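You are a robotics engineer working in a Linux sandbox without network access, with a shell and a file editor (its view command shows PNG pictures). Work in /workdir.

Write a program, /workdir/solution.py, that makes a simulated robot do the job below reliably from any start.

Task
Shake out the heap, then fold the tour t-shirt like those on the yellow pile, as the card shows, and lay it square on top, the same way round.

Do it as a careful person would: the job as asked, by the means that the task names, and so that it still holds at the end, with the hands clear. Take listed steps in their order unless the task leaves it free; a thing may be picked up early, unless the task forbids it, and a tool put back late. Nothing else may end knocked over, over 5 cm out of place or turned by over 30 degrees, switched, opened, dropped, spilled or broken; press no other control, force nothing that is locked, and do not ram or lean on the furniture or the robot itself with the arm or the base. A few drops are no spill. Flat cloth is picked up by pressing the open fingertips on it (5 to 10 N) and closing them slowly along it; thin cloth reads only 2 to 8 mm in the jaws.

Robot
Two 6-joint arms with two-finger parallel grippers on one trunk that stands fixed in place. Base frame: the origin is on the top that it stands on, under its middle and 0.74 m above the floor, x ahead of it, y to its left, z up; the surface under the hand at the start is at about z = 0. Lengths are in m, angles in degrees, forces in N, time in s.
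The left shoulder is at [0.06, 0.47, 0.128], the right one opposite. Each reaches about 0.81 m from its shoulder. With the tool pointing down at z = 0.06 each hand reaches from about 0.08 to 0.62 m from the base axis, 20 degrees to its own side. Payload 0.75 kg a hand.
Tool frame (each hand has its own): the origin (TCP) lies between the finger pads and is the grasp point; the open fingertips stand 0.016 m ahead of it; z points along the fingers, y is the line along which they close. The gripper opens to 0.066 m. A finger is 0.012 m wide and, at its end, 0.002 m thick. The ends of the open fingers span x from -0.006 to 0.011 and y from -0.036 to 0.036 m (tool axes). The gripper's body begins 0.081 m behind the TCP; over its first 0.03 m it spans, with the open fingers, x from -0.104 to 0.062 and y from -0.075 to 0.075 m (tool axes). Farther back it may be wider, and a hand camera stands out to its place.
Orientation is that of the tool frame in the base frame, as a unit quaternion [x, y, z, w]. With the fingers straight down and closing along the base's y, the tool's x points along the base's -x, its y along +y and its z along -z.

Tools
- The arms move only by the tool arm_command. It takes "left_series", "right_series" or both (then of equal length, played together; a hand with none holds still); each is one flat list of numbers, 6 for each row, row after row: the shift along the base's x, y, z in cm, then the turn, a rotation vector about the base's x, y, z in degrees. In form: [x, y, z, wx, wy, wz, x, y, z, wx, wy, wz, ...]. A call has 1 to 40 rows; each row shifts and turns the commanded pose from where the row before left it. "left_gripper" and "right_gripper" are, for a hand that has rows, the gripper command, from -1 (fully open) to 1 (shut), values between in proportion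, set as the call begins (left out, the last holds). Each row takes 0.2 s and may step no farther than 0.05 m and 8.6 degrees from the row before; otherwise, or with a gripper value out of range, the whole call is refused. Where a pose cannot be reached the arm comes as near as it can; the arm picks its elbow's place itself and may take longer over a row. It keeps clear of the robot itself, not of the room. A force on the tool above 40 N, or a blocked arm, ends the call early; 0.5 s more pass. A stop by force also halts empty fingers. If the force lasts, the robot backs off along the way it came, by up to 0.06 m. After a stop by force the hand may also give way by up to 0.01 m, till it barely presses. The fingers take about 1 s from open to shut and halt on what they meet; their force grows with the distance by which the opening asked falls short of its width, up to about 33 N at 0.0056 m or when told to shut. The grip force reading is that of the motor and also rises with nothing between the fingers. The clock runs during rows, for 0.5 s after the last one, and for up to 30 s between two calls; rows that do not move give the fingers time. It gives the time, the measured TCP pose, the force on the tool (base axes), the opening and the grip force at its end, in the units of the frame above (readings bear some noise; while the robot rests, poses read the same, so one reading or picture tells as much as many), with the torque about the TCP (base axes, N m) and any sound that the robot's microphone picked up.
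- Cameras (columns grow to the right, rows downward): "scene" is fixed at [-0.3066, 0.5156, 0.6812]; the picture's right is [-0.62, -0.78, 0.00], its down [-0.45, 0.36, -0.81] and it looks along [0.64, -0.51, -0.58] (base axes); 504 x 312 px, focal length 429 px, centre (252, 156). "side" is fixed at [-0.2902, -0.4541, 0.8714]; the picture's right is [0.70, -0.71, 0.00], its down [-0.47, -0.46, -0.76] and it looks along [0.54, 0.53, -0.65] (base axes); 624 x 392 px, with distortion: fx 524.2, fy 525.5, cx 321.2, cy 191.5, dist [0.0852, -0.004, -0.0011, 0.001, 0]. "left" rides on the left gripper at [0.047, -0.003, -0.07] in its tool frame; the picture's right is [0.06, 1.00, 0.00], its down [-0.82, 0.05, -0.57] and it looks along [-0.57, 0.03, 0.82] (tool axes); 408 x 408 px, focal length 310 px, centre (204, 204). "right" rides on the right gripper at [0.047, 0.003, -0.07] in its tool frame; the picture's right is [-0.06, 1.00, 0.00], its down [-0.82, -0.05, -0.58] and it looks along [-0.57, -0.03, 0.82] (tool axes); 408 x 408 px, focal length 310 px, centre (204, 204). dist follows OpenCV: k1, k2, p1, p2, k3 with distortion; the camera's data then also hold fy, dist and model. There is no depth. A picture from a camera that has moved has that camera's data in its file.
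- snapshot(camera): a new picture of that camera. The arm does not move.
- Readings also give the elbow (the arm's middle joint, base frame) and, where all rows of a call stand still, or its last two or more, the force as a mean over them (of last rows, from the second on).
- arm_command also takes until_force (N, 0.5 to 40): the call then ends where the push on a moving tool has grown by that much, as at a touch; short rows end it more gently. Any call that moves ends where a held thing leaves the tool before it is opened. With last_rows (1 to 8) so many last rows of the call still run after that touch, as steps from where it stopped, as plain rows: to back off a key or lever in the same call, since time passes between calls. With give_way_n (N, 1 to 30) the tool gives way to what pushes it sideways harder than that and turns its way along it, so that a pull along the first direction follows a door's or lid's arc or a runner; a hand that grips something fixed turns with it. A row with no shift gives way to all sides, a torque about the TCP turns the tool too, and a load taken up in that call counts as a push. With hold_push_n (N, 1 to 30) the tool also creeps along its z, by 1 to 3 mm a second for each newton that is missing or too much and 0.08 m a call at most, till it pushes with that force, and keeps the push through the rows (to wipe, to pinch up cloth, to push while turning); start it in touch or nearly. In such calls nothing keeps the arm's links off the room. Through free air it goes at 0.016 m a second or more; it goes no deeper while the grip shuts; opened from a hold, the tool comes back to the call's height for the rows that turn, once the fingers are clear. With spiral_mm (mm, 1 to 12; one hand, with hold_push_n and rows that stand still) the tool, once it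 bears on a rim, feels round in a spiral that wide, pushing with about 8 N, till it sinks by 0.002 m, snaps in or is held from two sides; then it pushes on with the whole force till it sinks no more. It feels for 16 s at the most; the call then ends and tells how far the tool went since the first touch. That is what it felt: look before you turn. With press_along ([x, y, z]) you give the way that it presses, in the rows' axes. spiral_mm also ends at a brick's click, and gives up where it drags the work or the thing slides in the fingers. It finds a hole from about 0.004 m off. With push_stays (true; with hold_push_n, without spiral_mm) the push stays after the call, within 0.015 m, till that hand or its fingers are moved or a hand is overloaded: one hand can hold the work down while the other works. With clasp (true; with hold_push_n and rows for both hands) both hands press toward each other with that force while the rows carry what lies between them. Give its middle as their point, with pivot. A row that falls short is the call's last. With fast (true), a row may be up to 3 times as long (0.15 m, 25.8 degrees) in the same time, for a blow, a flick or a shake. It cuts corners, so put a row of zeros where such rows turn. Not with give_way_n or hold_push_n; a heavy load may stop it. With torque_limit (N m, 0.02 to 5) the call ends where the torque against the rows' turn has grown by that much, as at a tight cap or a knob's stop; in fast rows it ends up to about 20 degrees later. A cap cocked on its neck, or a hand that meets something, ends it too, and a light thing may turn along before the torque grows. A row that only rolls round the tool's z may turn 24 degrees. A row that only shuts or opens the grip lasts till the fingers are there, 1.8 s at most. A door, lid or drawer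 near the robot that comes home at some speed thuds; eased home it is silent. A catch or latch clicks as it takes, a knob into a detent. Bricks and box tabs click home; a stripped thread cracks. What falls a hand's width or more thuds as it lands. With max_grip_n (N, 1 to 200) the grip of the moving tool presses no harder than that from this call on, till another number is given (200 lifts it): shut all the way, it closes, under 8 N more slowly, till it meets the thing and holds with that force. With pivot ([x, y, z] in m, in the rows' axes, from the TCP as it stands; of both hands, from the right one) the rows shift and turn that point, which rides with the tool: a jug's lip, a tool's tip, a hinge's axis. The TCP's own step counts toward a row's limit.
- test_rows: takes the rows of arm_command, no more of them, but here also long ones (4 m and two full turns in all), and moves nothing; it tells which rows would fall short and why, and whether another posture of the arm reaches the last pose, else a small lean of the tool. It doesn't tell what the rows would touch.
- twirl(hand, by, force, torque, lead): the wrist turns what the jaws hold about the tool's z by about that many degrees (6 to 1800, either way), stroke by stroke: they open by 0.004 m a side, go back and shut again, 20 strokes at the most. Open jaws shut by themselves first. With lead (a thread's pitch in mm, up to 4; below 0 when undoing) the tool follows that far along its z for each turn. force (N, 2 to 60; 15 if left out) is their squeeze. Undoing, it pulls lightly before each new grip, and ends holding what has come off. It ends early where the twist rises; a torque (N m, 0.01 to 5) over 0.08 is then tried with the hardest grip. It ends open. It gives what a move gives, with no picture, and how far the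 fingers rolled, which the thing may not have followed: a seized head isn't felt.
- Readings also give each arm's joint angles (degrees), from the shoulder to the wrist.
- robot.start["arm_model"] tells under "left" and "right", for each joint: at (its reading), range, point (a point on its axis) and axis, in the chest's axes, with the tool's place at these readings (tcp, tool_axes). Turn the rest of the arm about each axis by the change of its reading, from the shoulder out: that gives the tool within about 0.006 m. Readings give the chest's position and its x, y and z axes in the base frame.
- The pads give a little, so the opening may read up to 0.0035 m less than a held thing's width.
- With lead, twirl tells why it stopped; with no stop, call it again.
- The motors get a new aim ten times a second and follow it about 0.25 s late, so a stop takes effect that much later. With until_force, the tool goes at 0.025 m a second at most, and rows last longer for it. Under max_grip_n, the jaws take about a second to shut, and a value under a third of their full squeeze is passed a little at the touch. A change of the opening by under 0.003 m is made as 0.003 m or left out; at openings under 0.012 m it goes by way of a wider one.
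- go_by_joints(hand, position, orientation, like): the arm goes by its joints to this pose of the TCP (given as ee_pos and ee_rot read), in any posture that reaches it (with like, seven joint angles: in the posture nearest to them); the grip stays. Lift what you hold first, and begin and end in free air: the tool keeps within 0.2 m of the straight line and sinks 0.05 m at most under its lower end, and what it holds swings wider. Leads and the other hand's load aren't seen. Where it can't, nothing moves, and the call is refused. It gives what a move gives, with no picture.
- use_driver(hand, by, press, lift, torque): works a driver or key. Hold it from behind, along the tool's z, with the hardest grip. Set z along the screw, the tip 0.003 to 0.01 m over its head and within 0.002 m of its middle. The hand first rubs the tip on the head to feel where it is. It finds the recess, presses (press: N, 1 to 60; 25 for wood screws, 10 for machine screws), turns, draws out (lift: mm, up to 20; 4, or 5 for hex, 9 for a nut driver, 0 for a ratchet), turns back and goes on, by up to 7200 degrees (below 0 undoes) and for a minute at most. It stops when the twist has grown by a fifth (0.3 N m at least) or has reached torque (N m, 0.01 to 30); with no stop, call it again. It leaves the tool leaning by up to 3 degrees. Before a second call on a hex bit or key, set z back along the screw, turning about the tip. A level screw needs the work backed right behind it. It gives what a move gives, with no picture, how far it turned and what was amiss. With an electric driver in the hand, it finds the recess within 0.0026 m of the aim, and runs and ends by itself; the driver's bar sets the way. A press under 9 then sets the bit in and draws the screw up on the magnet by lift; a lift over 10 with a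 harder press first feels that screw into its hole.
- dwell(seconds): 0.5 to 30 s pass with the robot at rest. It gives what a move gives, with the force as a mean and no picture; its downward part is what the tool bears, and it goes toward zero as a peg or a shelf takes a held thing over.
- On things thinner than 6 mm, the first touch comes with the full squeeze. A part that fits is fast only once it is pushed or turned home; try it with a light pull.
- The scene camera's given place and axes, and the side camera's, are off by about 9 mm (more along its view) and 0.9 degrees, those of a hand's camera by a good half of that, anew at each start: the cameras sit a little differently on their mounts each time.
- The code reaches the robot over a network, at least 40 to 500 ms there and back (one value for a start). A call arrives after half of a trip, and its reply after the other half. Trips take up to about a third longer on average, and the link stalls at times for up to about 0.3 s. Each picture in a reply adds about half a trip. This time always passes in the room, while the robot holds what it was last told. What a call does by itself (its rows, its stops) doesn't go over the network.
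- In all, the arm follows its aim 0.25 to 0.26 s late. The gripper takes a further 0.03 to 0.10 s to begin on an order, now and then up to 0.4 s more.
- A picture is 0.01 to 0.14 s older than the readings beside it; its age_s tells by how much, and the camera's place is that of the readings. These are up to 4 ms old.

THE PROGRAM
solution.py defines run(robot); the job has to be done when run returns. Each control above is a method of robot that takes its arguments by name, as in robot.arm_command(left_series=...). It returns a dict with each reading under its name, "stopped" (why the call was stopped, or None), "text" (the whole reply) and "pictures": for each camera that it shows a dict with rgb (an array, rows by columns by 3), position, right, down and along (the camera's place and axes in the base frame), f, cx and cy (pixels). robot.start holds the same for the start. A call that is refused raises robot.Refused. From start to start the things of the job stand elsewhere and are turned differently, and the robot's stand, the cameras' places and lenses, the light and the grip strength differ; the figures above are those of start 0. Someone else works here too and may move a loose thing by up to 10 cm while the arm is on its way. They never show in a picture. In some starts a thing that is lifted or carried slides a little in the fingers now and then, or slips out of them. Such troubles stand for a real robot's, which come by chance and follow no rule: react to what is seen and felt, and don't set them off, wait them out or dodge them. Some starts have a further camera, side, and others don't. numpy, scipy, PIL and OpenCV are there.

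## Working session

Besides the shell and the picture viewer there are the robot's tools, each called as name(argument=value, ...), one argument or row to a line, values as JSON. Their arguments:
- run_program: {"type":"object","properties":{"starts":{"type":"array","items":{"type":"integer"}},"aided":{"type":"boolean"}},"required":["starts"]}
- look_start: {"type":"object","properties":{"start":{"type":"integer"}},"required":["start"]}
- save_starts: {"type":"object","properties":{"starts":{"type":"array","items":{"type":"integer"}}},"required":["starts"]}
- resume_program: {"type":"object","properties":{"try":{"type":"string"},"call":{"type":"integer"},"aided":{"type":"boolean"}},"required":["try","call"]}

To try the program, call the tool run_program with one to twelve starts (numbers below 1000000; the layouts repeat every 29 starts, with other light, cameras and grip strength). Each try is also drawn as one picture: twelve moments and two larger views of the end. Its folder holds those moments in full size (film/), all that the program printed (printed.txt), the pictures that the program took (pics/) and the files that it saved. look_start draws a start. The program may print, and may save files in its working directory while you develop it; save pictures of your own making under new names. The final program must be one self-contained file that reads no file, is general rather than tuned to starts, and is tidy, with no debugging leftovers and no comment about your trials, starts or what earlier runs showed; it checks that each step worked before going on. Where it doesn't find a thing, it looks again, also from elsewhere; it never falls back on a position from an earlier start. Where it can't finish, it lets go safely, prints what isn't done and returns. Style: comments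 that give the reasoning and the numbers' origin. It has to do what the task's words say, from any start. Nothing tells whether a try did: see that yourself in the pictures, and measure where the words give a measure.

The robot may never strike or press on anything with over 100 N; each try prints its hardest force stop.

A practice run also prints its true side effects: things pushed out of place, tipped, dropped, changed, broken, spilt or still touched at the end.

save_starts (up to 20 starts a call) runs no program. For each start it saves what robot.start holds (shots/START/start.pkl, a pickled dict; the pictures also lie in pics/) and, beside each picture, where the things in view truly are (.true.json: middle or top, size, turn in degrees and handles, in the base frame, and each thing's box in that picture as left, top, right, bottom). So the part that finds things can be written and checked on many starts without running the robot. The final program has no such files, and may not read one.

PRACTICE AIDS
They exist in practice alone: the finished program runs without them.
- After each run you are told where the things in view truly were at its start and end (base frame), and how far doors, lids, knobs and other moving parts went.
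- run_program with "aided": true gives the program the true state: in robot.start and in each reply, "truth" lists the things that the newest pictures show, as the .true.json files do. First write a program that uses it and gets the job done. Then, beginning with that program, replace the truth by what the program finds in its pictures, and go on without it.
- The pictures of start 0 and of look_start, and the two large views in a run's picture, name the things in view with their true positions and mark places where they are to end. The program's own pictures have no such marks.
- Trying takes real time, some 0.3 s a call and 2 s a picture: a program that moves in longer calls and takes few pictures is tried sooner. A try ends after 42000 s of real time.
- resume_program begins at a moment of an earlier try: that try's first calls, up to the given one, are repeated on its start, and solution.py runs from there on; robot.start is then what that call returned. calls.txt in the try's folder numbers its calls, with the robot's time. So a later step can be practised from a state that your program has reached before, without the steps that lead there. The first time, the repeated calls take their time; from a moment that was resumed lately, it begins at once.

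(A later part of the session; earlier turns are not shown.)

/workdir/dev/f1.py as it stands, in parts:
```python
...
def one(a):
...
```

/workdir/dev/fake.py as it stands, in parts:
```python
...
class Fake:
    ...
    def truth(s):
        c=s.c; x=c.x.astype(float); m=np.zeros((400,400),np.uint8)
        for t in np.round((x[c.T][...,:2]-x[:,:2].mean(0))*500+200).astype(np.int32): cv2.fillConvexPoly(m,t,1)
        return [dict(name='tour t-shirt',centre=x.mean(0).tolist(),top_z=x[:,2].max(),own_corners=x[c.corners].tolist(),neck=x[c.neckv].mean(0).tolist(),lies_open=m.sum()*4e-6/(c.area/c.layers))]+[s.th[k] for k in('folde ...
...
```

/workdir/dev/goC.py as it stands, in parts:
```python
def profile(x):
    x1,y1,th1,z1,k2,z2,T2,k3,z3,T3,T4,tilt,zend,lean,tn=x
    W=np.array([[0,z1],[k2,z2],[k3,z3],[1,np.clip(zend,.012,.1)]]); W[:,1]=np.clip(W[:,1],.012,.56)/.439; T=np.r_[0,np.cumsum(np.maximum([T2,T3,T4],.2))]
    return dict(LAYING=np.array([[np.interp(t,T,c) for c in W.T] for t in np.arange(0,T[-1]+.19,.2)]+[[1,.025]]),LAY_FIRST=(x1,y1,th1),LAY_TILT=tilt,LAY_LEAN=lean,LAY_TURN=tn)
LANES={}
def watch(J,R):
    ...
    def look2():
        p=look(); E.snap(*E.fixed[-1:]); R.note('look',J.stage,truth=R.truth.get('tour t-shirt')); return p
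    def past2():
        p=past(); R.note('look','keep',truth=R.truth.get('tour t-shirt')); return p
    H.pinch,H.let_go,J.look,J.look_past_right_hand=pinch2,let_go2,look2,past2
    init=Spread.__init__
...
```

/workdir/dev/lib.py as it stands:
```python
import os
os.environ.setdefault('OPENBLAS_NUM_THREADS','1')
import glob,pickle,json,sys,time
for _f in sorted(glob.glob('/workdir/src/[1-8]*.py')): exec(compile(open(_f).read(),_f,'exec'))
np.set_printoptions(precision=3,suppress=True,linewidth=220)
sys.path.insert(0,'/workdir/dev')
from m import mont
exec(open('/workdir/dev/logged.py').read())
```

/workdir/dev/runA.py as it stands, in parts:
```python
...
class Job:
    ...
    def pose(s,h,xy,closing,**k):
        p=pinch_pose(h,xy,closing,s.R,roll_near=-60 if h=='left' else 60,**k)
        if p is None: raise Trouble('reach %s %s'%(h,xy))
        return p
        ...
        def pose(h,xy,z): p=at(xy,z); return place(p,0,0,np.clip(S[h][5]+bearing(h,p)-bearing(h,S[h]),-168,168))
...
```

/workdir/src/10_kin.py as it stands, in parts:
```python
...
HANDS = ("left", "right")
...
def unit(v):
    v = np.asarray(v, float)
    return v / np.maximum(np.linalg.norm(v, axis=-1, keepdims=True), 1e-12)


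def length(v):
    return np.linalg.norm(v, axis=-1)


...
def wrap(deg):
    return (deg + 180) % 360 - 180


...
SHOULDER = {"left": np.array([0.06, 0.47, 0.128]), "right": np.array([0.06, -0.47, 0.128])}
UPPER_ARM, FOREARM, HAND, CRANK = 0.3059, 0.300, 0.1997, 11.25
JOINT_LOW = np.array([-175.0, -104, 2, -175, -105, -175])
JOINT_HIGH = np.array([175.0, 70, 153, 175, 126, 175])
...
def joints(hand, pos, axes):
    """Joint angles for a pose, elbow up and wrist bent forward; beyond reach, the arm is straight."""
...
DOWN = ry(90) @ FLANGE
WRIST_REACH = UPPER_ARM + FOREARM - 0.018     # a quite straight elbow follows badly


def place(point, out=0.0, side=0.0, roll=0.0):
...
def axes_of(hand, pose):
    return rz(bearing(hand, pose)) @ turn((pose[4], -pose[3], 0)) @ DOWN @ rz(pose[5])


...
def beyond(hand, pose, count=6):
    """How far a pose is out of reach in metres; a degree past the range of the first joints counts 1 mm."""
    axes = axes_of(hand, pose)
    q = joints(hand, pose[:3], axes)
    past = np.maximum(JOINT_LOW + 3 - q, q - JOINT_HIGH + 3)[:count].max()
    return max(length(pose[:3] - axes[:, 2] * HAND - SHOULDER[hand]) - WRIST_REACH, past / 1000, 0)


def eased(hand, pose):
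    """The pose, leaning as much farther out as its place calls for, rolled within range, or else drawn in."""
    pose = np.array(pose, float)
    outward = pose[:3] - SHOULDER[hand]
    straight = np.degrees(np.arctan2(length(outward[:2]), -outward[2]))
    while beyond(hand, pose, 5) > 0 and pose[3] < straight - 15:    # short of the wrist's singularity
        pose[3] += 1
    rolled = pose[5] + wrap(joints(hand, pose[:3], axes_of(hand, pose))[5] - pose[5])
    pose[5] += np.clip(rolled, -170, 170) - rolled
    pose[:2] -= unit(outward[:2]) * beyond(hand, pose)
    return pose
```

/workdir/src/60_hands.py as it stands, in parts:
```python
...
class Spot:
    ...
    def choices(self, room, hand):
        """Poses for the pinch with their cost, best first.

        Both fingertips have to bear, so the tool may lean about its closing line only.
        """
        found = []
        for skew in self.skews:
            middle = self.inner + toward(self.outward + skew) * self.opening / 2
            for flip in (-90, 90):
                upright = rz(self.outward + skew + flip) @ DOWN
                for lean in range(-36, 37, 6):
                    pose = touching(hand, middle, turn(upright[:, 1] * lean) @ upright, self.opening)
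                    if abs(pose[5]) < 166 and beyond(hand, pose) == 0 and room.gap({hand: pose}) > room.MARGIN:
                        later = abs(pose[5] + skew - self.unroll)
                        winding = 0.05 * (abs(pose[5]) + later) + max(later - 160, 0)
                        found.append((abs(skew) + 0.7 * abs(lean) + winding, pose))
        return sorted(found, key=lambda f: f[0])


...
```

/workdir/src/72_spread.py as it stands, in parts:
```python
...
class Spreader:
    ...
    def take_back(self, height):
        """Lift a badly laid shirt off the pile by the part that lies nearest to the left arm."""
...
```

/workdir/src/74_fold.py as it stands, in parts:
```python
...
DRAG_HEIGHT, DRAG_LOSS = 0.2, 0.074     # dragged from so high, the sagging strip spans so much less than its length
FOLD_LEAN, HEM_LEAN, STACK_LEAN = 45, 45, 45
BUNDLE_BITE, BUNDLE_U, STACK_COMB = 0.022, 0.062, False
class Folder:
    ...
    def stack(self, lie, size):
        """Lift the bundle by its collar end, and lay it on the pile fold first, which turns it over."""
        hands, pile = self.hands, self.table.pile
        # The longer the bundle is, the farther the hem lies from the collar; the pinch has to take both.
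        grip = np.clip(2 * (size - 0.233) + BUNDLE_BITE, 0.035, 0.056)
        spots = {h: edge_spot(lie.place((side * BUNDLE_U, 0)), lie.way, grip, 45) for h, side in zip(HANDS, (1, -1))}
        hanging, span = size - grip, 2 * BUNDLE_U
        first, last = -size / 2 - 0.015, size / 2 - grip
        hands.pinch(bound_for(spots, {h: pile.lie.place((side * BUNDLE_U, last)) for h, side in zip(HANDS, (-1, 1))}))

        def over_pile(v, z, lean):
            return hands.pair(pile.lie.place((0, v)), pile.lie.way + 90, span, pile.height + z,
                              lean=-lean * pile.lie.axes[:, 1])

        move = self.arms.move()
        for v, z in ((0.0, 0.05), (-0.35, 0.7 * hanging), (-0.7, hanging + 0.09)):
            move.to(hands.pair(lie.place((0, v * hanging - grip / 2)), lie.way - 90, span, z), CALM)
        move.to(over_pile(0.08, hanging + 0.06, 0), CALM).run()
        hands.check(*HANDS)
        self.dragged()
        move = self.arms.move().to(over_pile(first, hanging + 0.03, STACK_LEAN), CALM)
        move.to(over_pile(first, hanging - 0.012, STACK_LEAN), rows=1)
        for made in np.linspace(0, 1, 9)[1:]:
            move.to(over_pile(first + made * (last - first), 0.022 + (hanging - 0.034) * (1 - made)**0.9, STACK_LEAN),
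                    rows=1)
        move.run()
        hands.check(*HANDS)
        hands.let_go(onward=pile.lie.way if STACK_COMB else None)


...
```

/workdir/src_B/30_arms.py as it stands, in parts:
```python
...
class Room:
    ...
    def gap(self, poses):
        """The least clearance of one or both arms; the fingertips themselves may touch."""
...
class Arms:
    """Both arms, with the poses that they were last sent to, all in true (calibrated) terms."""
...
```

View /workdir/view/a.jpg

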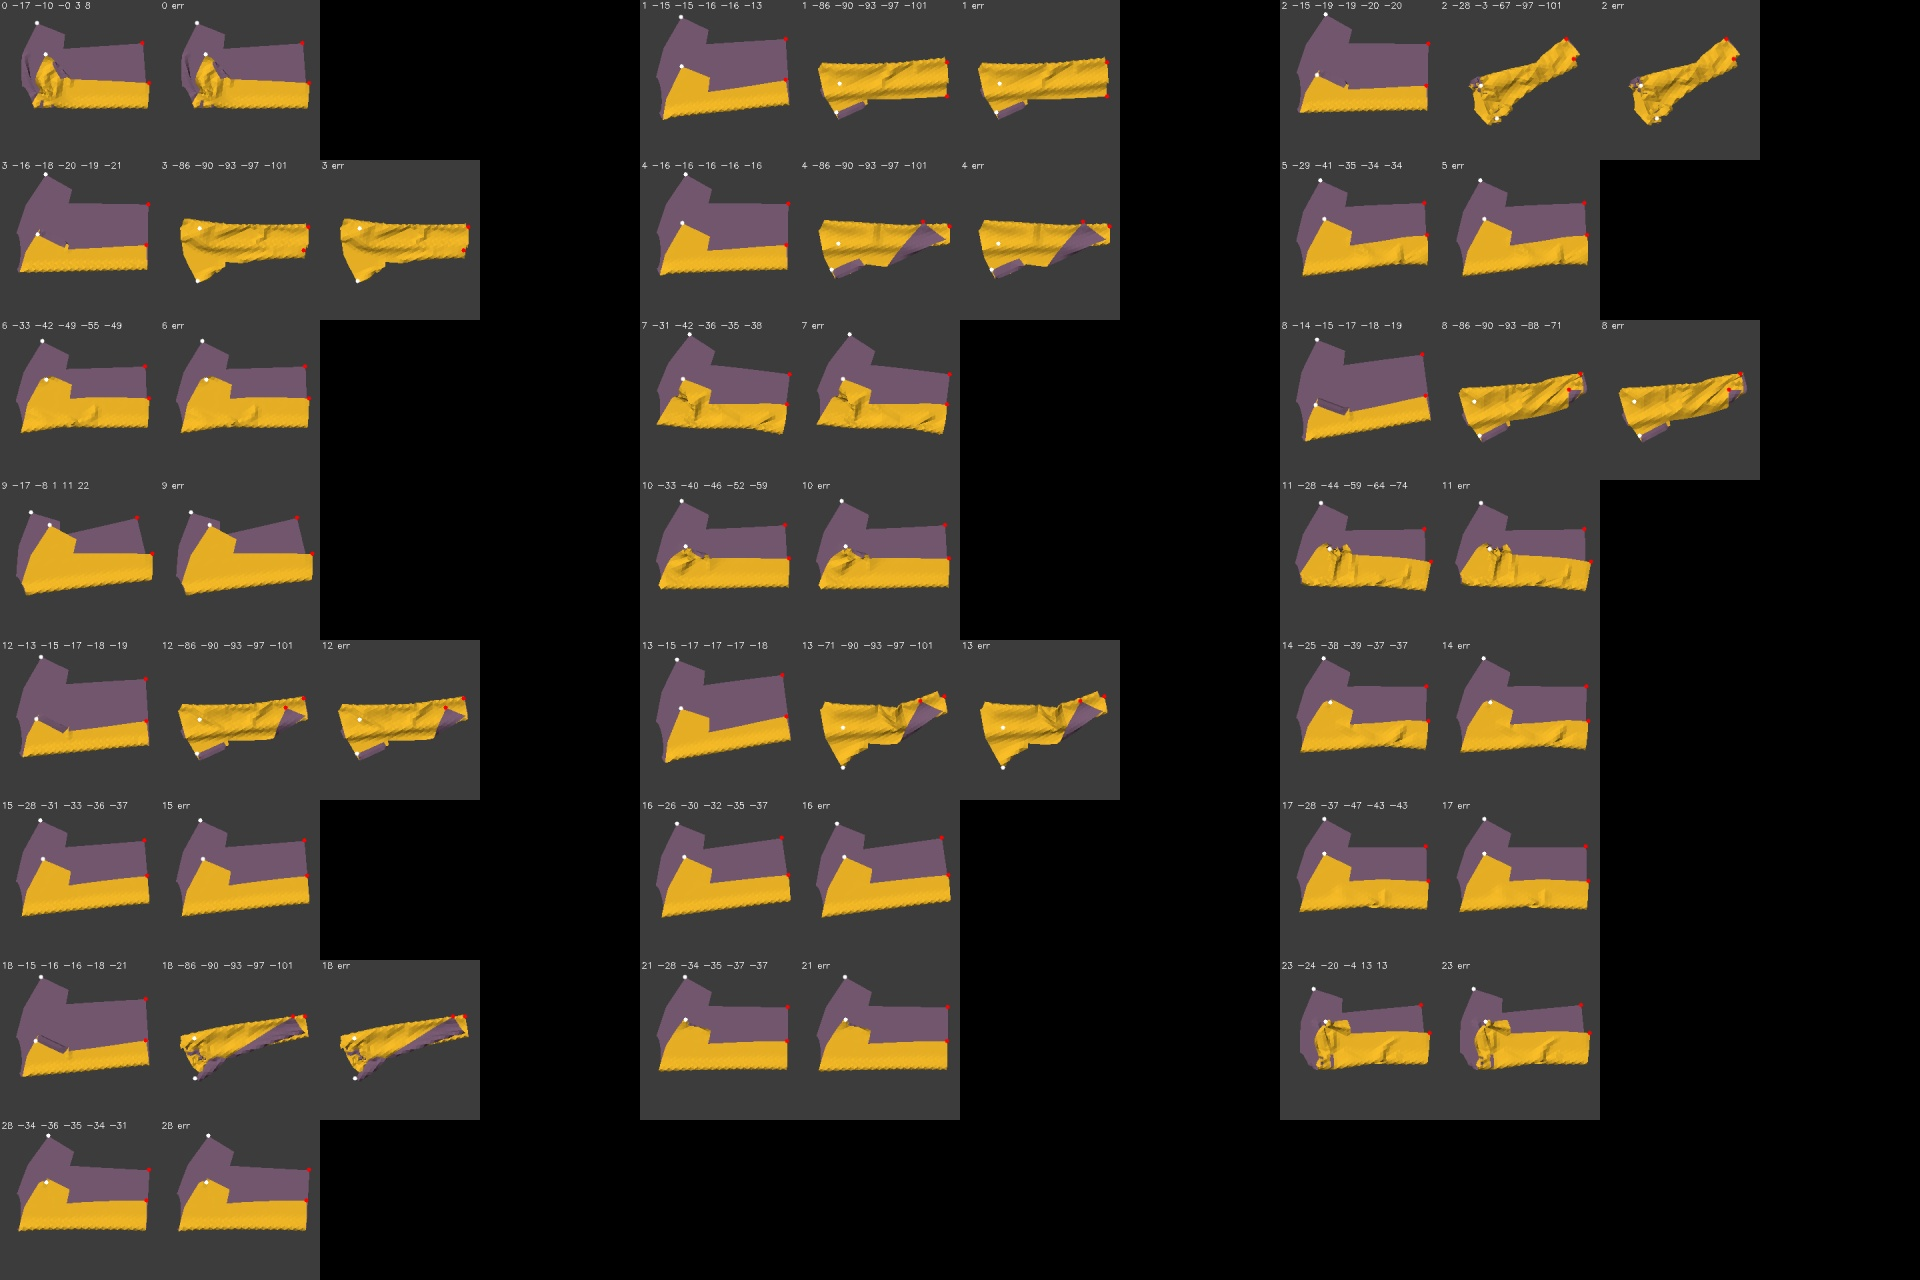

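```bash
cd /workdir; python3 - <<'E'
p='/workdir/src/10_kin.py'; s=open(p).read()
s=s.replace('''WRIST_REACH = UPPER_ARM + FOREARM - 0.018     # a quite straight elbow follows badly
''','''WRIST_REACH = UPPER_ARM + FOREARM - 0.018     # a quite straight elbow follows badly
WRIST_NEAR = 0.216      # with the elbow folded to 3 degrees from its stop
''')
s=s.replace('''    """The pose, leaning as much farther out as its place calls for, rolled within range, or else drawn in."""''',
'''    """The pose, leaning as much out or in as its place calls for, rolled within range, or else drawn in."""''')
s=s.replace('''    while beyond(hand, pose, 5) > 0 and pose[3] < straight - 15:    # short of the wrist's singularity
        pose[3] += 1
''','''
    def cramped():
        wrist = outward - axes_of(hand, pose)[:, 2] * HAND
        return length(wrist) < WRIST_NEAR or wrist[:2] @ unit(outward[:2]) < 0.06

    while beyond(hand, pose, 5) > 0 and not cramped() and pose[3] < straight - 15:    # short of the singularity
        pose[3] += 1
    while cramped() and pose[3] > -50:
        pose[3] -= 1
''')
open(p,'w').write(s)
E
cd dev; time python3 f1.py "[n for n in range(19)if n!=22]+[21,23,28]"
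```

```text
0 t76 {'arms': 0.007} 0,12/0,12 0,0/0,0 0,0/0,24 y0.13 -0,6/15,36 the print does not show on top
1 t71 {'arms': 0.006, 'left jump': 30.449, 'left limit': 1.318} 0,0/0,0 0,0/0,6 0,18/0,6 y0.12 0,6/0,18 [10, -30, 15, 7, -2]
2 t71 {'arms': 0.005, 'left jump': 2.5} 0,0/0,0 0,0/0,0 0,12/0,12 y0.11 0,6/0,18 [6, -17, 23, -5, 26]
3 t71 {'arms': 0.004} 0,0/0,0 -0,0/0,0 0,12/0,18 y0.11 0,6/0,18 [-1, -15, 17, -1, 29]
5 t74 {'arms': 0.004, 'left limit': 4.997, 'left jump': 129.998} -0,12/-0,0 0,0/-15,18 0,24/0,0 y0.11 0,24/0,24 [12, -31, 16, 14, 31]
4 t73 {'arms': 0.003, 'left jump': 0.711} 0,6/0,0 0,0/0,0 -0,19/0,12 y0.13 0,6/15,36 [-53, 22, 14, 44, 26]
6 t76 {'arms': 0.006} 0,12/0,0 -0,0/-15,12 15,12/0,12 y0.17 -0,0/45,36 the print does not show on top
7 t70 {'arms': 0.005} 0,6/0,0 0,0/0,0 0,6/0,18 y0.11 0,6/15,18 [-7, -18, 18, 1, 26]
8 t51 {'arms': 0.005, 'left jump': 292.948, 'left short': 0.004, 'left limit': 4.562, 'overstretch': 0.142, 'left force': 84.985} 0,0/0,0 0,0/-0,12 15,5/0,18 y0.15 the cloth is out of reach
9 t74 {'arms': 0.004} 0,12/-0,0 -0,0/0,18 0,18/0,6 y0.16 0,0/30,36 [11, -19, 15, 3, 33]
10 t71 {'arms': 0.006} 0,12/-0,0 0,0/0,12 0,18/0,6 y0.15 0,0/15,36 [7, -15, 19, -3, 39]
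11 t73 {'arms': 0.005} 0,12/0,0 0,0/-15,30 15,6/0,18 y0.17 0,0/30,36 [14, -20, 22, 1, 5]
12 t74 {'arms': 0.005, 'left jump': 8.209} -0,0/0,0 0,0/0,0 0,6/0,30 y0.15 0,12/15,30 [5, -12, 22, -6, 29]
13 t70 {'arms': 0.004} 0,6/-0,0 0,0/-15,24 0,24/0,0 y0.16 0,0/15,24 [25, -13, 17, 10, 25]
14 t73 {'arms': 0.007} 0,6/0,0 -0,0/0,6 0,12/0,12 y0.14 0,6/15,36 [7, -17, 17, 3, 28]
15 t75 {'arms': 0.003, 'left limit': 4.989, 'left jump': 151.494} 0,12/0,0 0,0/-30,18 0,24/0,0 y0.11 0,24/0,24 [4, -26, 14, 8, 35]
16 t76 {'arms': 0.005} -0,12/-0,0 0,0/-15,6 0,18/0,6 y0.15 0,6/15,36 the print does not show on top
17 t73 {'arms': 0.004} 0,12/0,0 0,0/-15,12 0,18/-0,6 y0.16 0,0/30,36 [59, -31, 18, 32, 12]
18 t73 {'arms': 0.004, 'left jump': 1.094} 0,6/0,0 0,6/-15,6 0,18/-0,6 y0.15 0,6/15,36 [-7, -30, 25, 0, 9]
21 t73 {'arms': 0.007, 'left jump': 1.751} 0,6/0,0 0,0/0,6 0,12/0,12 y0.14 0,6/15,36 [46, -17, 25, 21, 16]
23 t76 {'arms': 0.004} 0,13/0,0 0,0/-15,18 0,18/0,6 y0.14 0,6/15,36 the print does not show on top
28 t70 {'arms': 0.005} 0,12/0,0 -0,0/-30,6 30,3/-0,24 y0.18 0,0/45,30 [-2, -19, 16, 4, 18]
real	2m35.833s
user	5m1.273s
sys	0m1.175s
```

View /workdir/view/a.jpg

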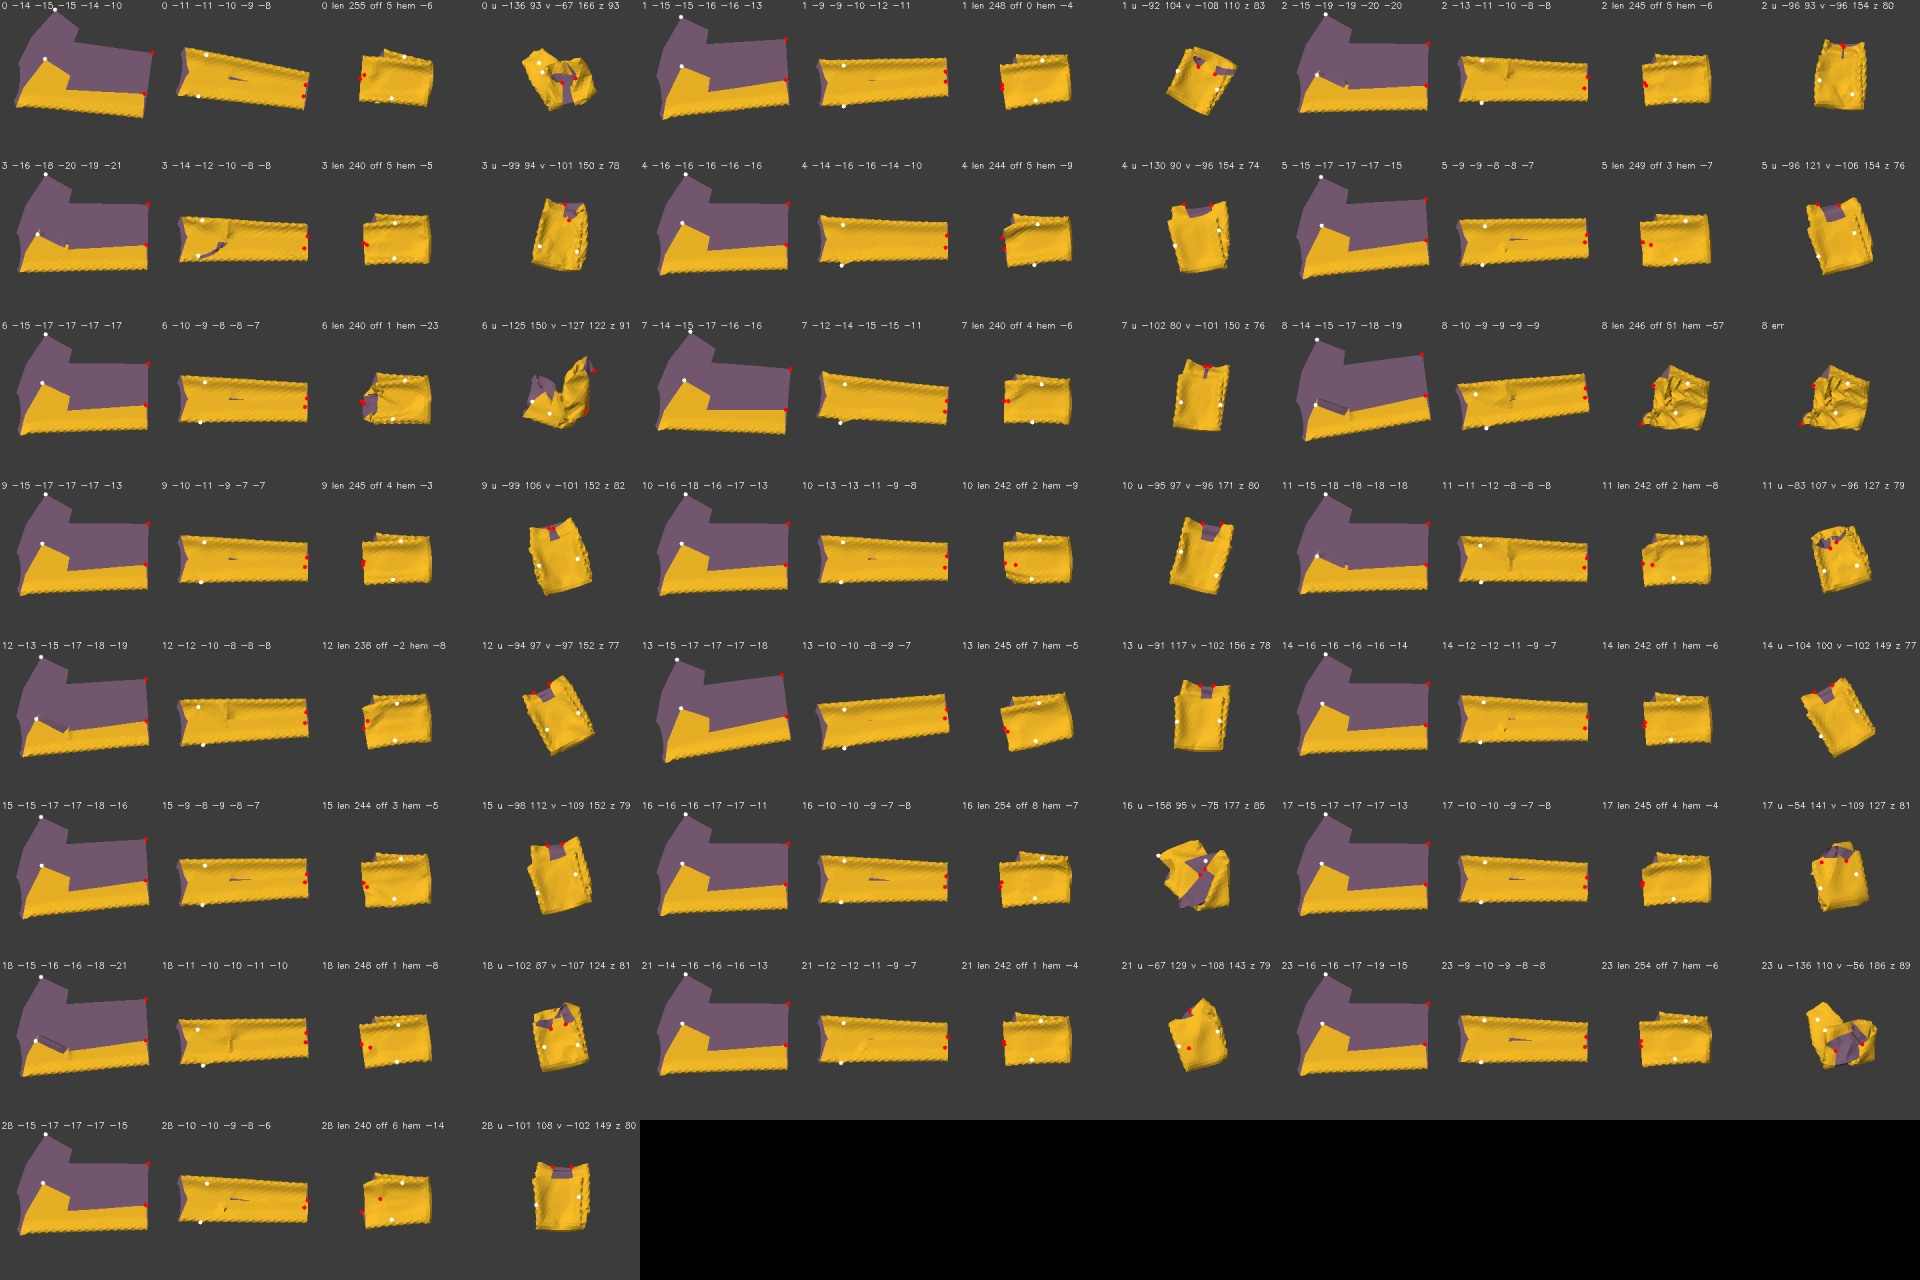

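```bash
cd /workdir/dev; cat > f2.py <<'E'
# joint jumps in the planned paths of the folding
from f1 import *
play=Arms.play
def play2(s,paths,op):
    for h in HANDS:
        Q=np.array([joints(h,p[:3],axes_of(h,p)) for p in paths[h]]); d=abs(np.diff(Q,axis=0)).max(1)
        if d.max()>45 or (Q>JOINT_HIGH).any() or (Q<JOINT_LOW).any():
            k=d.argmax(); print(h,'row',k,'of',len(d),*['\n   %s %s'%(paths[h][j],Q[j].round()) for j in range(max(k-1,0),min(k+3,len(Q)))])
    return play(s,paths,op)
Arms.play=play2
for n in eval(sys.argv[1]): one(n)
E
python3 f2.py "[8,5,1]"
```

```text
left row 9 of 10 
   [ 0.238  0.096  0.088 40.638 -5.722 97.262] [-61.  -1. 131. -37.  13. 135.] 
   [ 0.225  0.138  0.054 56.002  0.13   9.677] [ -64.    0.  151.  180.   27. -170.] 
   [  0.234   0.122   0.029  56.684 -13.067  14.422] [ -54.   10.  147. -148.   38.  168.]
8 t51 {'arms': 0.005, 'left jump': 292.948, 'left short': 0.004, 'left limit': 4.562, 'overstretch': 0.142, 'left force': 84.985} 0,0/0,0 0,0/-0,12 15,5/0,18 y0.15 the cloth is out of reach
left row 11 of 12 
   [ 0.295 -0.203  0.197 66.286  0.    23.984] [-71.  39.  60.   0.  15.  24.] 
   [ 0.296 -0.223  0.2   74.143  0.     6.992] [-71.  42.  59.  -0.   5.   7.] 
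   [  0.294  -0.235   0.202  82.      0.    -10.   ] [-72.  45.  59. 180.   6. 170.]
left row 0 of 14 
   [  0.294  -0.235   0.202  82.      0.    -10.   ] [-72.  45.  59. 180.   6. 170.] 
   [ 0.294 -0.218  0.202 75.     0.     6.931] [-71.  41.  62.   0.   3.   7.] 
   [ 0.294 -0.202  0.203 68.     0.    23.861] [-71.  38.  62.  -0.  12.  24.]
5 t74 {'arms': 0.004, 'left limit': 4.997, 'left jump': 129.998} -0,12/-0,0 0,0/-15,18 0,24/0,0 y0.11 0,24/0,24 [12, -31, 16, 14, 31]
left row 9 of 10 
   [ 0.252  0.069  0.088 42.7   -9.025 89.427] [-59.   4. 126. -56.  14. 145.] 
   [ 0.25   0.087  0.054 38.565 -2.97  82.785] [-62.   6. 129. -30.   8. 113.] 
   [  0.25    0.094   0.029  56.222 -10.077  13.719] [ -57.   13.  141. -153.   33.  170.]
1 t71 {'arms': 0.006, 'left jump': 30.449, 'left limit': 1.318} 0,0/0,0 0,0/0,6 0,18/0,6 y0.12 0,6/0,18 [10, -30, 15, 7, -2]
```

```bash
cd /workdir; python3 - <<'E'
p='/workdir/src/10_kin.py'; s=open(p).read()
a=s.index('def eased(')
s=s[:a]+'''def cramped(hand, pose):
    """Whether the fingers point out so far that the wrist is too near the shoulder, or nearly straight."""
    axes, outward = axes_of(hand, pose), pose[:3] - SHOULDER[hand]
    wrist, q = outward - axes[:, 2] * HAND, joints(hand, pose[:3], axes)
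    return length(wrist) < WRIST_NEAR or wrist[:2] @ unit(outward[:2]) < 0.06 or q[4] * np.cos(np.radians(q[3])) < 18


def eased(hand, pose):
    """The pose, leaning as much out or in as its place calls for, rolled within range, or else drawn in."""
    pose = np.array(pose, float)
    while beyond(hand, pose, 5) > 0 and not cramped(hand, pose):
        pose[3] += 1
    while cramped(hand, pose) and pose[3] > -50:
        pose[3] -= 1
    rolled = pose[5] + wrap(joints(hand, pose[:3], axes_of(hand, pose))[5] - pose[5])
    pose[5] += np.clip(rolled, -170, 170) - rolled
    pose[:2] -= unit(pose[:2] - SHOULDER[hand][:2]) * beyond(hand, pose)
    return pose
'''
open(p,'w').write(s)
p='/workdir/src/60_hands.py'; s=open(p).read()
s=s.replace('''                    if abs(pose[5]) < 166 and beyond(hand, pose) == 0 and room.gap({hand: pose}) > room.MARGIN:
''','''                    reached = abs(pose[5]) < 166 and beyond(hand, pose) == 0 and not cramped(hand, pose)
                    if reached and room.gap({hand: pose}) > room.MARGIN:
''').replace('range(-36, 37, 6)','range(-42, 43, 6)').replace('abs(skew) + 0.7 * abs(lean) + winding','abs(skew) + lean**2 / 30 + winding')
open(p,'w').write(s)
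p='/workdir/src/74_fold.py'; s=open(p).read()
s=s.replace('FOLD_LEAN, HEM_LEAN, STACK_LEAN = 45, 45, 45','FOLD_LEAN, HEM_LEAN, STACK_LEAN = 45, 20, 45').replace('lie.way, grip, 45)','lie.way, grip, 60)')
open(p,'w').write(s)
E
cd dev; python3 - <<'E'
s=open('goC.py').read()
s=s.replace("LANES={}","""def P(z1,z2,z3,tilt): return profile([.04,.13,104,z1,0,z2,.8,.5,z3,1.2,1.2,tilt,.04,0,1.5])
PC,PD,PE,PF=P(.53,.4,.2,.03),P(.5,.36,.19,.1),P(.53,.33,.18,.03),P(.51,.34,.18,.07); NC={'COMB':0}; SC={'STACK_COMB':True}
LANES={0:{**PF},28:{**PD,**NC},21:{**PE,**SC},11:{**PC,'FOLD_LEAN':20,**SC},8:{**PF,**NC,'BUNDLE_BITE':.032},18:{**PD,'STILL_CLOSE':True,'HEM_SHORT':.028},
 3:{**PE,'FOLD_LEAN':20,'BUNDLE_BITE':.032},1:{**PF,**SC,'HEM_SHORT':.028},2:{**PD,'FOLD_LEAN':20,'BUNDLE_U':.05},5:{**PE,**NC,'STACK_LEAN':25},6:{**PD,**SC,'STACK_LEAN':25},23:{**PF,**NC,'FOLD_LEAN':20,'BUNDLE_U':.05}}""")
s=s.replace("""truth=R.truth.get('tour t-shirt'))
            return
""","""truth=R.truth.get('tour t-shirt'))
            if R.t>tmax-40: return
            J.stage='spread'; S.take_back(p.height+.003)
""")
open('goC.py','w').write(s)
E
time python3 f2.py "[8,5,1,15]"; time python3 tryB.py goC.py "[0,28,21,11,8,18,3,1,2,5,6,23]"; python3 rl.py f "[0,28,21,11,8,18,3,1,2,5,6,23]"
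```

```text
8 t74 {'arms': 0.005} 0,0/0,0 0,0/-0,12 15,5/0,18 y0.15 0,18/15,24 the print does not show on top
5 t74 {'arms': 0.003} -0,12/-0,0 0,6/-15,18 0,12/0,12 y0.11 0,24/0,24 the print does not show on top
1 t73 {'arms': 0.004} 0,0/0,0 0,0/0,6 0,12/0,12 y0.12 0,0/15,18 the print does not show on top
15 t73 {'arms': 0.003} 0,12/0,0 0,0/-30,18 0,18/0,6 y0.11 0,24/0,24 [43, -34, 19, 24, 10]
28 {'left short': (0.1, 108.0), 'left limit': (31.107, 108.0), 'overstretch': (0.013, 87.8), 'arms': (0.012, 193.3)}
0 {'overstretch': (0.008, 89.4), 'left short': (0.099, 245.9), 'left limit': (30.222, 89.5), 'arms': (0.007, 137.8)}
21 {'overstretch': (0.012, 127.1), 'left short': (0.094, 127.1), 'left limit': (28.137, 127.1), 'arms': (0.004, 177.8)}
11 {'left short': (0.104, 68.4), 'left limit': (31.964, 68.4), 'overstretch': (0.02, 88.6), 'arms': (0.011, 156.3)}
8 {'overstretch': (0.004, 102.0), 'left short': (0.099, 102.0), 'left limit': (30.221, 102.0), 'arms': (0.005, 151.5)}
18 {'left short': (0.1, 69.6), 'left limit': (31.108, 108.9), 'overstretch': (0.006, 108.8), 'arms': (0.006, 160.6)}
3 {'overstretch': (0.009, 162.4), 'left short': (0.104, 162.5), 'left limit': (31.963, 142.0)}
1 {'left short': (0.099, 113.0), 'left limit': (30.221, 113.0), 'overstretch': (0.013, 112.9)}
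5 {'overstretch': (0.01, 88.8), 'left short': (0.094, 108.2), 'left limit': (28.161, 108.2), 'arms': (0.006, 152.5)}
2 {'overstretch': (0.012, 260.4), 'left short': (0.1, 170.5), 'left limit': (31.111, 260.4)}
6 {'left short': (0.095, 227.4), 'left limit': (29.292, 227.4), 'overstretch': (0.017, 227.4)}
23 {'left short': (0.099, 87.5), 'left limit': (30.221, 87.5), 'overstretch': (0.005, 87.4), 'arms': (0.004, 133.7)}
== 0 wall 1 min sim 335: cal(0,0.00) 20:P[l2.0] L[ 0.31] m0.37 tip 36:P[l2.0] 47:P[r2.0] L[keep 0.64] m0.74 64:P[l2.0] L[ 0.93] m1.17^ side 85:P[l2.0 r2.0] L[ 1.00] m1.62 106:P[l2.0 r2.0] L[side- 0.70] m1.00 [-19, -19, -18, -14, -7] 122:P[l2.0 r2.0] L[side1 0.39] m0.27 [-15, -15, -15, -18, -14] 140:P[l2.0 r2.0] L[drag 0.29] L[hem 0.24] size 253 off 8 159:P[l2.0 r2.0] L[hang 0.14] T(the print does not show on top) L[end 0.25] 179:P[l30.0] T(the cloth is out of reach) L[ 0.25] m0.17 tip 186:P[l2.0] 198:P[r2.0] L[keep 0.65] m0.42 L[ 0.65] m0.46 side 221:P[l2.0 r2.0] L[ 0.97] m1.48^ side 241:P[l2.0 r2.0] L[ 1.00] m1.57 262:P[l2.0 r2.0] L[side- 0.69] m0.99 [-17, -20, -21, -22, -22] 278:P[l2.0 r2.0] L[side1 0.39] m0.26 [-8, -8, -8, -9, -5] 296:P[l2.0 r2.0] L[drag 0.28] L[hem 0.24] size 258 off 8 315:P[l2.0 r2.0] L[hang 0.18] T(the print does not show on top) L[end 0.26]
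== 28 wall 1 min sim 251: cal(0,0.00) 19:P[l2.0] L[ 0.33] m0.26 tip 34:P[l2.0] 46:P[r2.0] L[keep 0.65] m0.96 63:P[l2.0] L[ 1.00] m1.58^ side 84:P[l2.0 r2.0] L[ 1.00] m1.53 side 104:P[l2.0 r2.0] L[ 1.01] m1.57 side 124:P[l2.0 r2.0] L[ 1.00] m1.57^ side 144:P[l2.0 r2.0] L[ 1.00] m1.63 164:P[l2.0 r2.0] L[side- 0.70] m0.94 [-15, -18, -17, -17, -18] 180:P[l2.0 r2.0] L[side1 0.39] m0.23 [-15, -12, -11, -10, -6] 196:P[l2.0 r2.0] L[drag 0.30] L[hem 0.22] size 238 off 9 212:P[l2.0 r0.0] T(the cloth is not held) L[ 0.22] m0.27 tip 222:P[l2.0] 233:P[r2.0] L[keep 0.55] m0.27 L[ 0.55] m0.28
== 21 wall 1 min sim 213: cal(0,0.00) 20:P[l2.0] L[ 0.31] m0.29 tip 36:P[l2.0] 47:P[r2.0] L[keep 0.60] m0.56 L[ 0.60] m0.56 tip 69:P[l2.0] 81:P[r2.0] L[keep 0.71] m0.81 L[ 0.71] m0.82 side 102:P[l2.0 r2.0] L[ 0.84] m1.21 side 123:P[l2.0 r2.0] L[ 1.00] m1.65 144:P[l2.0 r2.0] L[side- 0.70] m0.95 [-16, -17, -17, -18, -17] 160:P[l2.0 r2.0] L[side1 0.39] m0.27 [-12, -12, -10, -9, -6] 177:P[l2.0 r2.0] L[drag 0.30] L[hem 0.23] size 244 off 8 196:P[l2.0 r2.0] L[hang 0.06] [-2.0, -32.0, 15.0, 2.0, 30.0] L[end 0.23]
== 11 wall 1 min sim 269: cal(0,0.00) 20:P[l2.0] L[ 0.28] m0.22 tip 35:P[l2.0] 47:P[r2.0] L[keep 0.56] m0.49^ 64:P[l2.0] L[ 0.95] m1.20 side 84:P[l2.0 r2.0] L[ 0.94] m1.06^ side 104:P[l2.0 r2.0] L[ 0.96] m1.23 125:P[l2.0 r2.0] L[side- 0.66] m0.61 [-14, -16, -16, -16, -19] 140:P[l2.0 r2.0] L[side1 0.34] m0.13 [-14, -15, -12, -16, -21] 155:P[l2.0 r2.0] L[drag 0.27] L[hem 0.21] size 240 off 2 174:P[l2.0 r0.0] T(the cloth is not held) L[ 0.20] m0.27 tip 185:P[l2.0] 197:P[r2.0] L[keep 0.57] m0.24 L[ 0.59] m0.25 tip 219:P[l2.0] 230:P[r2.0] L[keep 0.64] m0.56^ L[ 0.64] m0.57^ side 254:P[l2.0 r2.0] L[ 0.73] m0.53^
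== 8 wall 1 min sim 256: cal(0,0.00) 20:P[l2.0] L[ 0.34] m0.31 tip 35:P[l2.0] 47:P[r2.0] L[keep 0.73] m0.82 L[ 0.73] m0.86 shoulder 69:P[l2.0] 81:P[r2.0] L[keep 0.58] m0.49^ 98:P[l2.0] L[ 1.00] m1.68 118:P[l2.0 r2.0] L[side- 0.70] m0.96 [-15, -15, -17, -17, -19] 133:P[l2.0 r2.0] L[side1 0.39] m0.27 [-12, -11, -10, -9, -6] 150:P[l2.0 r2.0] L[drag 0.30] L[hem 0.22] size 244 off 12 168:P[l2.0 r2.0] L[hang 0.08] [-31.0, -21.0, 40.0, 27.0, 7.0] L[end 0.18] 185:P[l30.0] T(the cloth is out of reach) L[ 0.18] m0.06 tip 192:P[l2.0] 204:P[r2.0] L[keep 0.47] m0.29 L[ 0.47] m0.32 tip 227:P[l2.0] 239:P[r2.0] L[keep 0.51] m0.38^ L[ 0.52] m0.43^
== 18 wall 1 min sim 254: cal(0,0.00) 20:P[l19.8] L[ 0.24] m0.27 tip 36:P[l2.0] 48:P[r2.0] L[keep 0.68] m0.93^ 65:P[l2.0] L[ 1.00] m1.70 86:P[l2.0 r2.0] L[side- 0.68] m0.95 [-24, -25, -22, -22, -19] T(a side is not folded along its line) L[ 0.68] m0.96 side 104:P[l2.0 r2.0] L[ 1.00] m1.70 126:P[l2.0 r2.0] L[side- 0.69] m1.00 [-16, -18, -18, -19, -19] 142:P[l2.0 r2.0] L[side1 0.39] m0.27 [-11, -11, -9, -9, -6] 159:P[l2.0 r2.0] L[drag 0.30] L[hem 0.22] size 238 off -1 178:P[l2.0 r2.0] L[hang 0.09] T(the print does not show on top) L[end 0.29] 198:P[l30.0] T(the cloth is out of reach) L[ 0.29] m0.18 tip 208:P[l2.0] 215:P[r66.0] T(the cloth is out of reach) L[ 0.27] m0.24 tip 225:P[l2.0] 236:P[r2.0] L[keep 0.33] m0.33 L[ 0.33] m0.29
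== 3 wall 1 min sim 278: cal(0,0.00) 19:P[l2.0] L[ 0.25] m0.29 tip 34:P[l2.0] 46:P[r2.0] L[keep 0.52] m0.60 L[ 0.53] m0.61 shoulder 68:P[l2.0] 79:P[r2.0] L[keep 0.54] m0.51^ 97:P[l2.0] L[ 0.93] m1.01 side 117:P[l2.0 r2.0] L[ 0.94] m0.86 side 138:P[l2.0 r2.0] L[ 0.94] m0.87 side 158:P[l2.0 r2.0] L[ 0.94] m0.91 side 178:P[l2.0 r2.0] L[ 0.91] m0.90^ shoulder 200:P[l2.0] 212:P[r2.0] L[keep 0.53] m0.25 L[ 0.53] m0.25 tip 234:P[l2.0] 246:P[r2.0] L[keep 0.66] m0.78^ 263:P[l2.0] L[ 0.87] m0.77
== 1 wall 1 min sim 256: cal(0,0.00) 20:P[l2.0] L[ 0.36] m0.24 tip 36:P[l2.0] 47:P[r2.0] L[keep 0.69] m0.66 L[ 0.69] m0.66 side 68:P[l2.0 r2.0] L[ 0.81] m0.87 side 88:P[l2.0 r2.0] L[ 0.89] m0.94 side 108:P[l2.0 r2.0] L[ 0.97] m1.05^ side 129:P[l2.0 r2.0] L[ 0.97] m1.18 150:P[l2.0 r2.0] L[side- 0.65] m0.59 [-35, -32, -27, -24, -22] T(a side is not folded along its line) L[ 0.65] m0.68 side 168:P[l2.0 r2.0] L[ 0.97] m1.23 188:P[l2.0 r2.0] L[side- 0.66] m0.51 [-31, -27, -25, -20, -20] T(a side is not folded along its line) L[ 0.66] m0.68 side 205:P[l2.0 r2.0] L[ 0.90] m0.92 side 224:P[l2.0 r2.0] L[ 0.97] m1.21 245:P[l2.0 r2.0] L[side- 0.65] m0.56 [-35, -31, -27, -22, -22] T(a side is not folded along its line) L[ 0.65] m0.70
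== 2 wall 2 min sim 270: cal(0,0.00) 20:P[l2.0] L[ 0.20] m0.20 tip 36:P[l2.0] 48:P[r2.0] L[keep 0.38] m0.29 L[ 0.38] m0.30 tip 69:P[l2.0] 81:P[r2.0] L[keep 0.41] m0.57 L[ 0.41] m0.58 shoulder 102:P[l2.0] 114:P[r2.0] L[keep 0.50] m0.29 L[ 0.49] m0.29 tip 136:P[l2.0] 148:P[r2.0] L[keep 0.51] m0.42^ 166:P[l2.0] L[ 0.67] m0.52 side 187:P[l2.0 r2.0] L[ 0.65] m0.48^ shoulder 206:P[l2.0] 218:P[r2.0] L[keep 0.48] m0.34^ 235:P[l2.0] L[ 0.65] m0.41 side 256:P[l2.0 r2.0] L[ 0.66] m0.41
== 5 wall 1 min sim 190: cal(0,0.00) 20:P[l2.0] L[ 0.30] m0.29 tip 36:P[l2.0] 48:P[r2.0] L[keep 0.65] m0.91^ 64:P[l2.0] L[ 0.96] m1.36 side 84:P[l2.0 r2.0] L[ 1.00] m1.63^ side 104:P[l2.0 r2.0] L[ 1.00] m1.67 124:P[l2.0 r2.0] L[side- 0.70] m0.99 [-16, -17, -17, -17, -16] 139:P[l2.0 r2.0] L[side1 0.40] m0.27 [-9, -9, -8, -9, -6] 155:P[l2.0 r2.0] L[drag 0.30] L[hem 0.24] size 249 off 10 173:P[l2.0 r2.0] L[hang 0.07]   File "/workdir/src/76_run.py", line 20, in on_pile|    u, v = abs(pile.lie.local(GRID[next(m for m in patches(top.yellow) if sample(m, label))])).max(axis=0)|                                   ~~~~^^^^^^^^^^^^^^^^^^^^^^^^^^^^^^^^^^^^^^^^^^^^^^^^^^^^|StopIteration
== 6 wall 1 min sim 258: cal(0,0.00) 19:P[l2.0] L[ 0.24] m0.25 tip 35:P[l2.0] 46:P[r2.0] L[keep 0.61] m0.68 L[ 0.61] m0.71 shoulder 69:P[l2.0] 81:P[r2.0] L[keep 0.58] m0.33 L[ 0.58] m0.34 tip 103:P[l2.0] 115:P[r2.0] L[keep 0.64] m0.39 L[ 0.64] m0.41 tip 138:P[l2.0] 149:P[r2.0] L[keep 0.47] m0.34^ L[ 0.48] m0.40^ shoulder 173:P[l2.0] 184:P[r2.0] L[keep 0.53] m0.39^ 202:P[l2.0] L[ 0.92] m1.01 side 223:P[l2.0 r2.0] L[ 0.94] m1.11 side 244:P[l2.0 r2.0] L[ 0.93] m0.99^
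== 23 wall 1 min sim 204: cal(0,0.00) 19:P[l2.0] L[ 0.34] m0.34 tip 34:P[l2.0] 46:P[r2.0] L[keep 0.70] m1.08 63:P[l2.0] L[ 1.00] m1.63^ side 83:P[l2.0 r2.0] L[ 1.01] m1.72 103:P[l2.0 r2.0] L[side- 0.70] m1.00 [-16, -17, -16, -15, -12] 118:P[l2.0 r2.0] L[side1 0.40] m0.27 [-12, -10, -8, -10, -6] 132:P[l2.0 r2.0] L[drag 0.29] L[hem 0.25] size 253 off 6 149:P[l2.0 r2.0] L[hang 0.08] T(the print does not show on top) L[end 0.22] 168:P[l30.0] T(the cloth is out of reach) T(the shirt is not in sight) T(the shirt is not in sight) T(the shirt is not in sight) T(the shirt is not in sight) T(the shirt is not in sight) T(the shirt is not in sight) T(the shirt is not in sight) T(the shirt is not in sight) T(the shirt is not in sight) T(the shirt is not in sight) T(the shirt is not in sight) T(the shirt is not in sight) T(the shirt is not in sight) T(the shirt is not in sight) T(the shirt is not in sight) T(the shirt is not in sight) T(the shirt is not in sight) T(the shirt is not in sight) T(the shirt is not in sight) T(the shirt is not in sight) T(the shirt is not in sight) T(the shirt is not in sight) T(the shirt is not in sight) T(the shirt is not in sight) T(the shirt is not in sight) T(the shirt is not in sight) T(the shirt is not in sight)
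real	1m5.798s
user	1m5.621s
sys	0m0.340s

real	7m28.378s
user	14m39.128s
sys	0m2.967s
```

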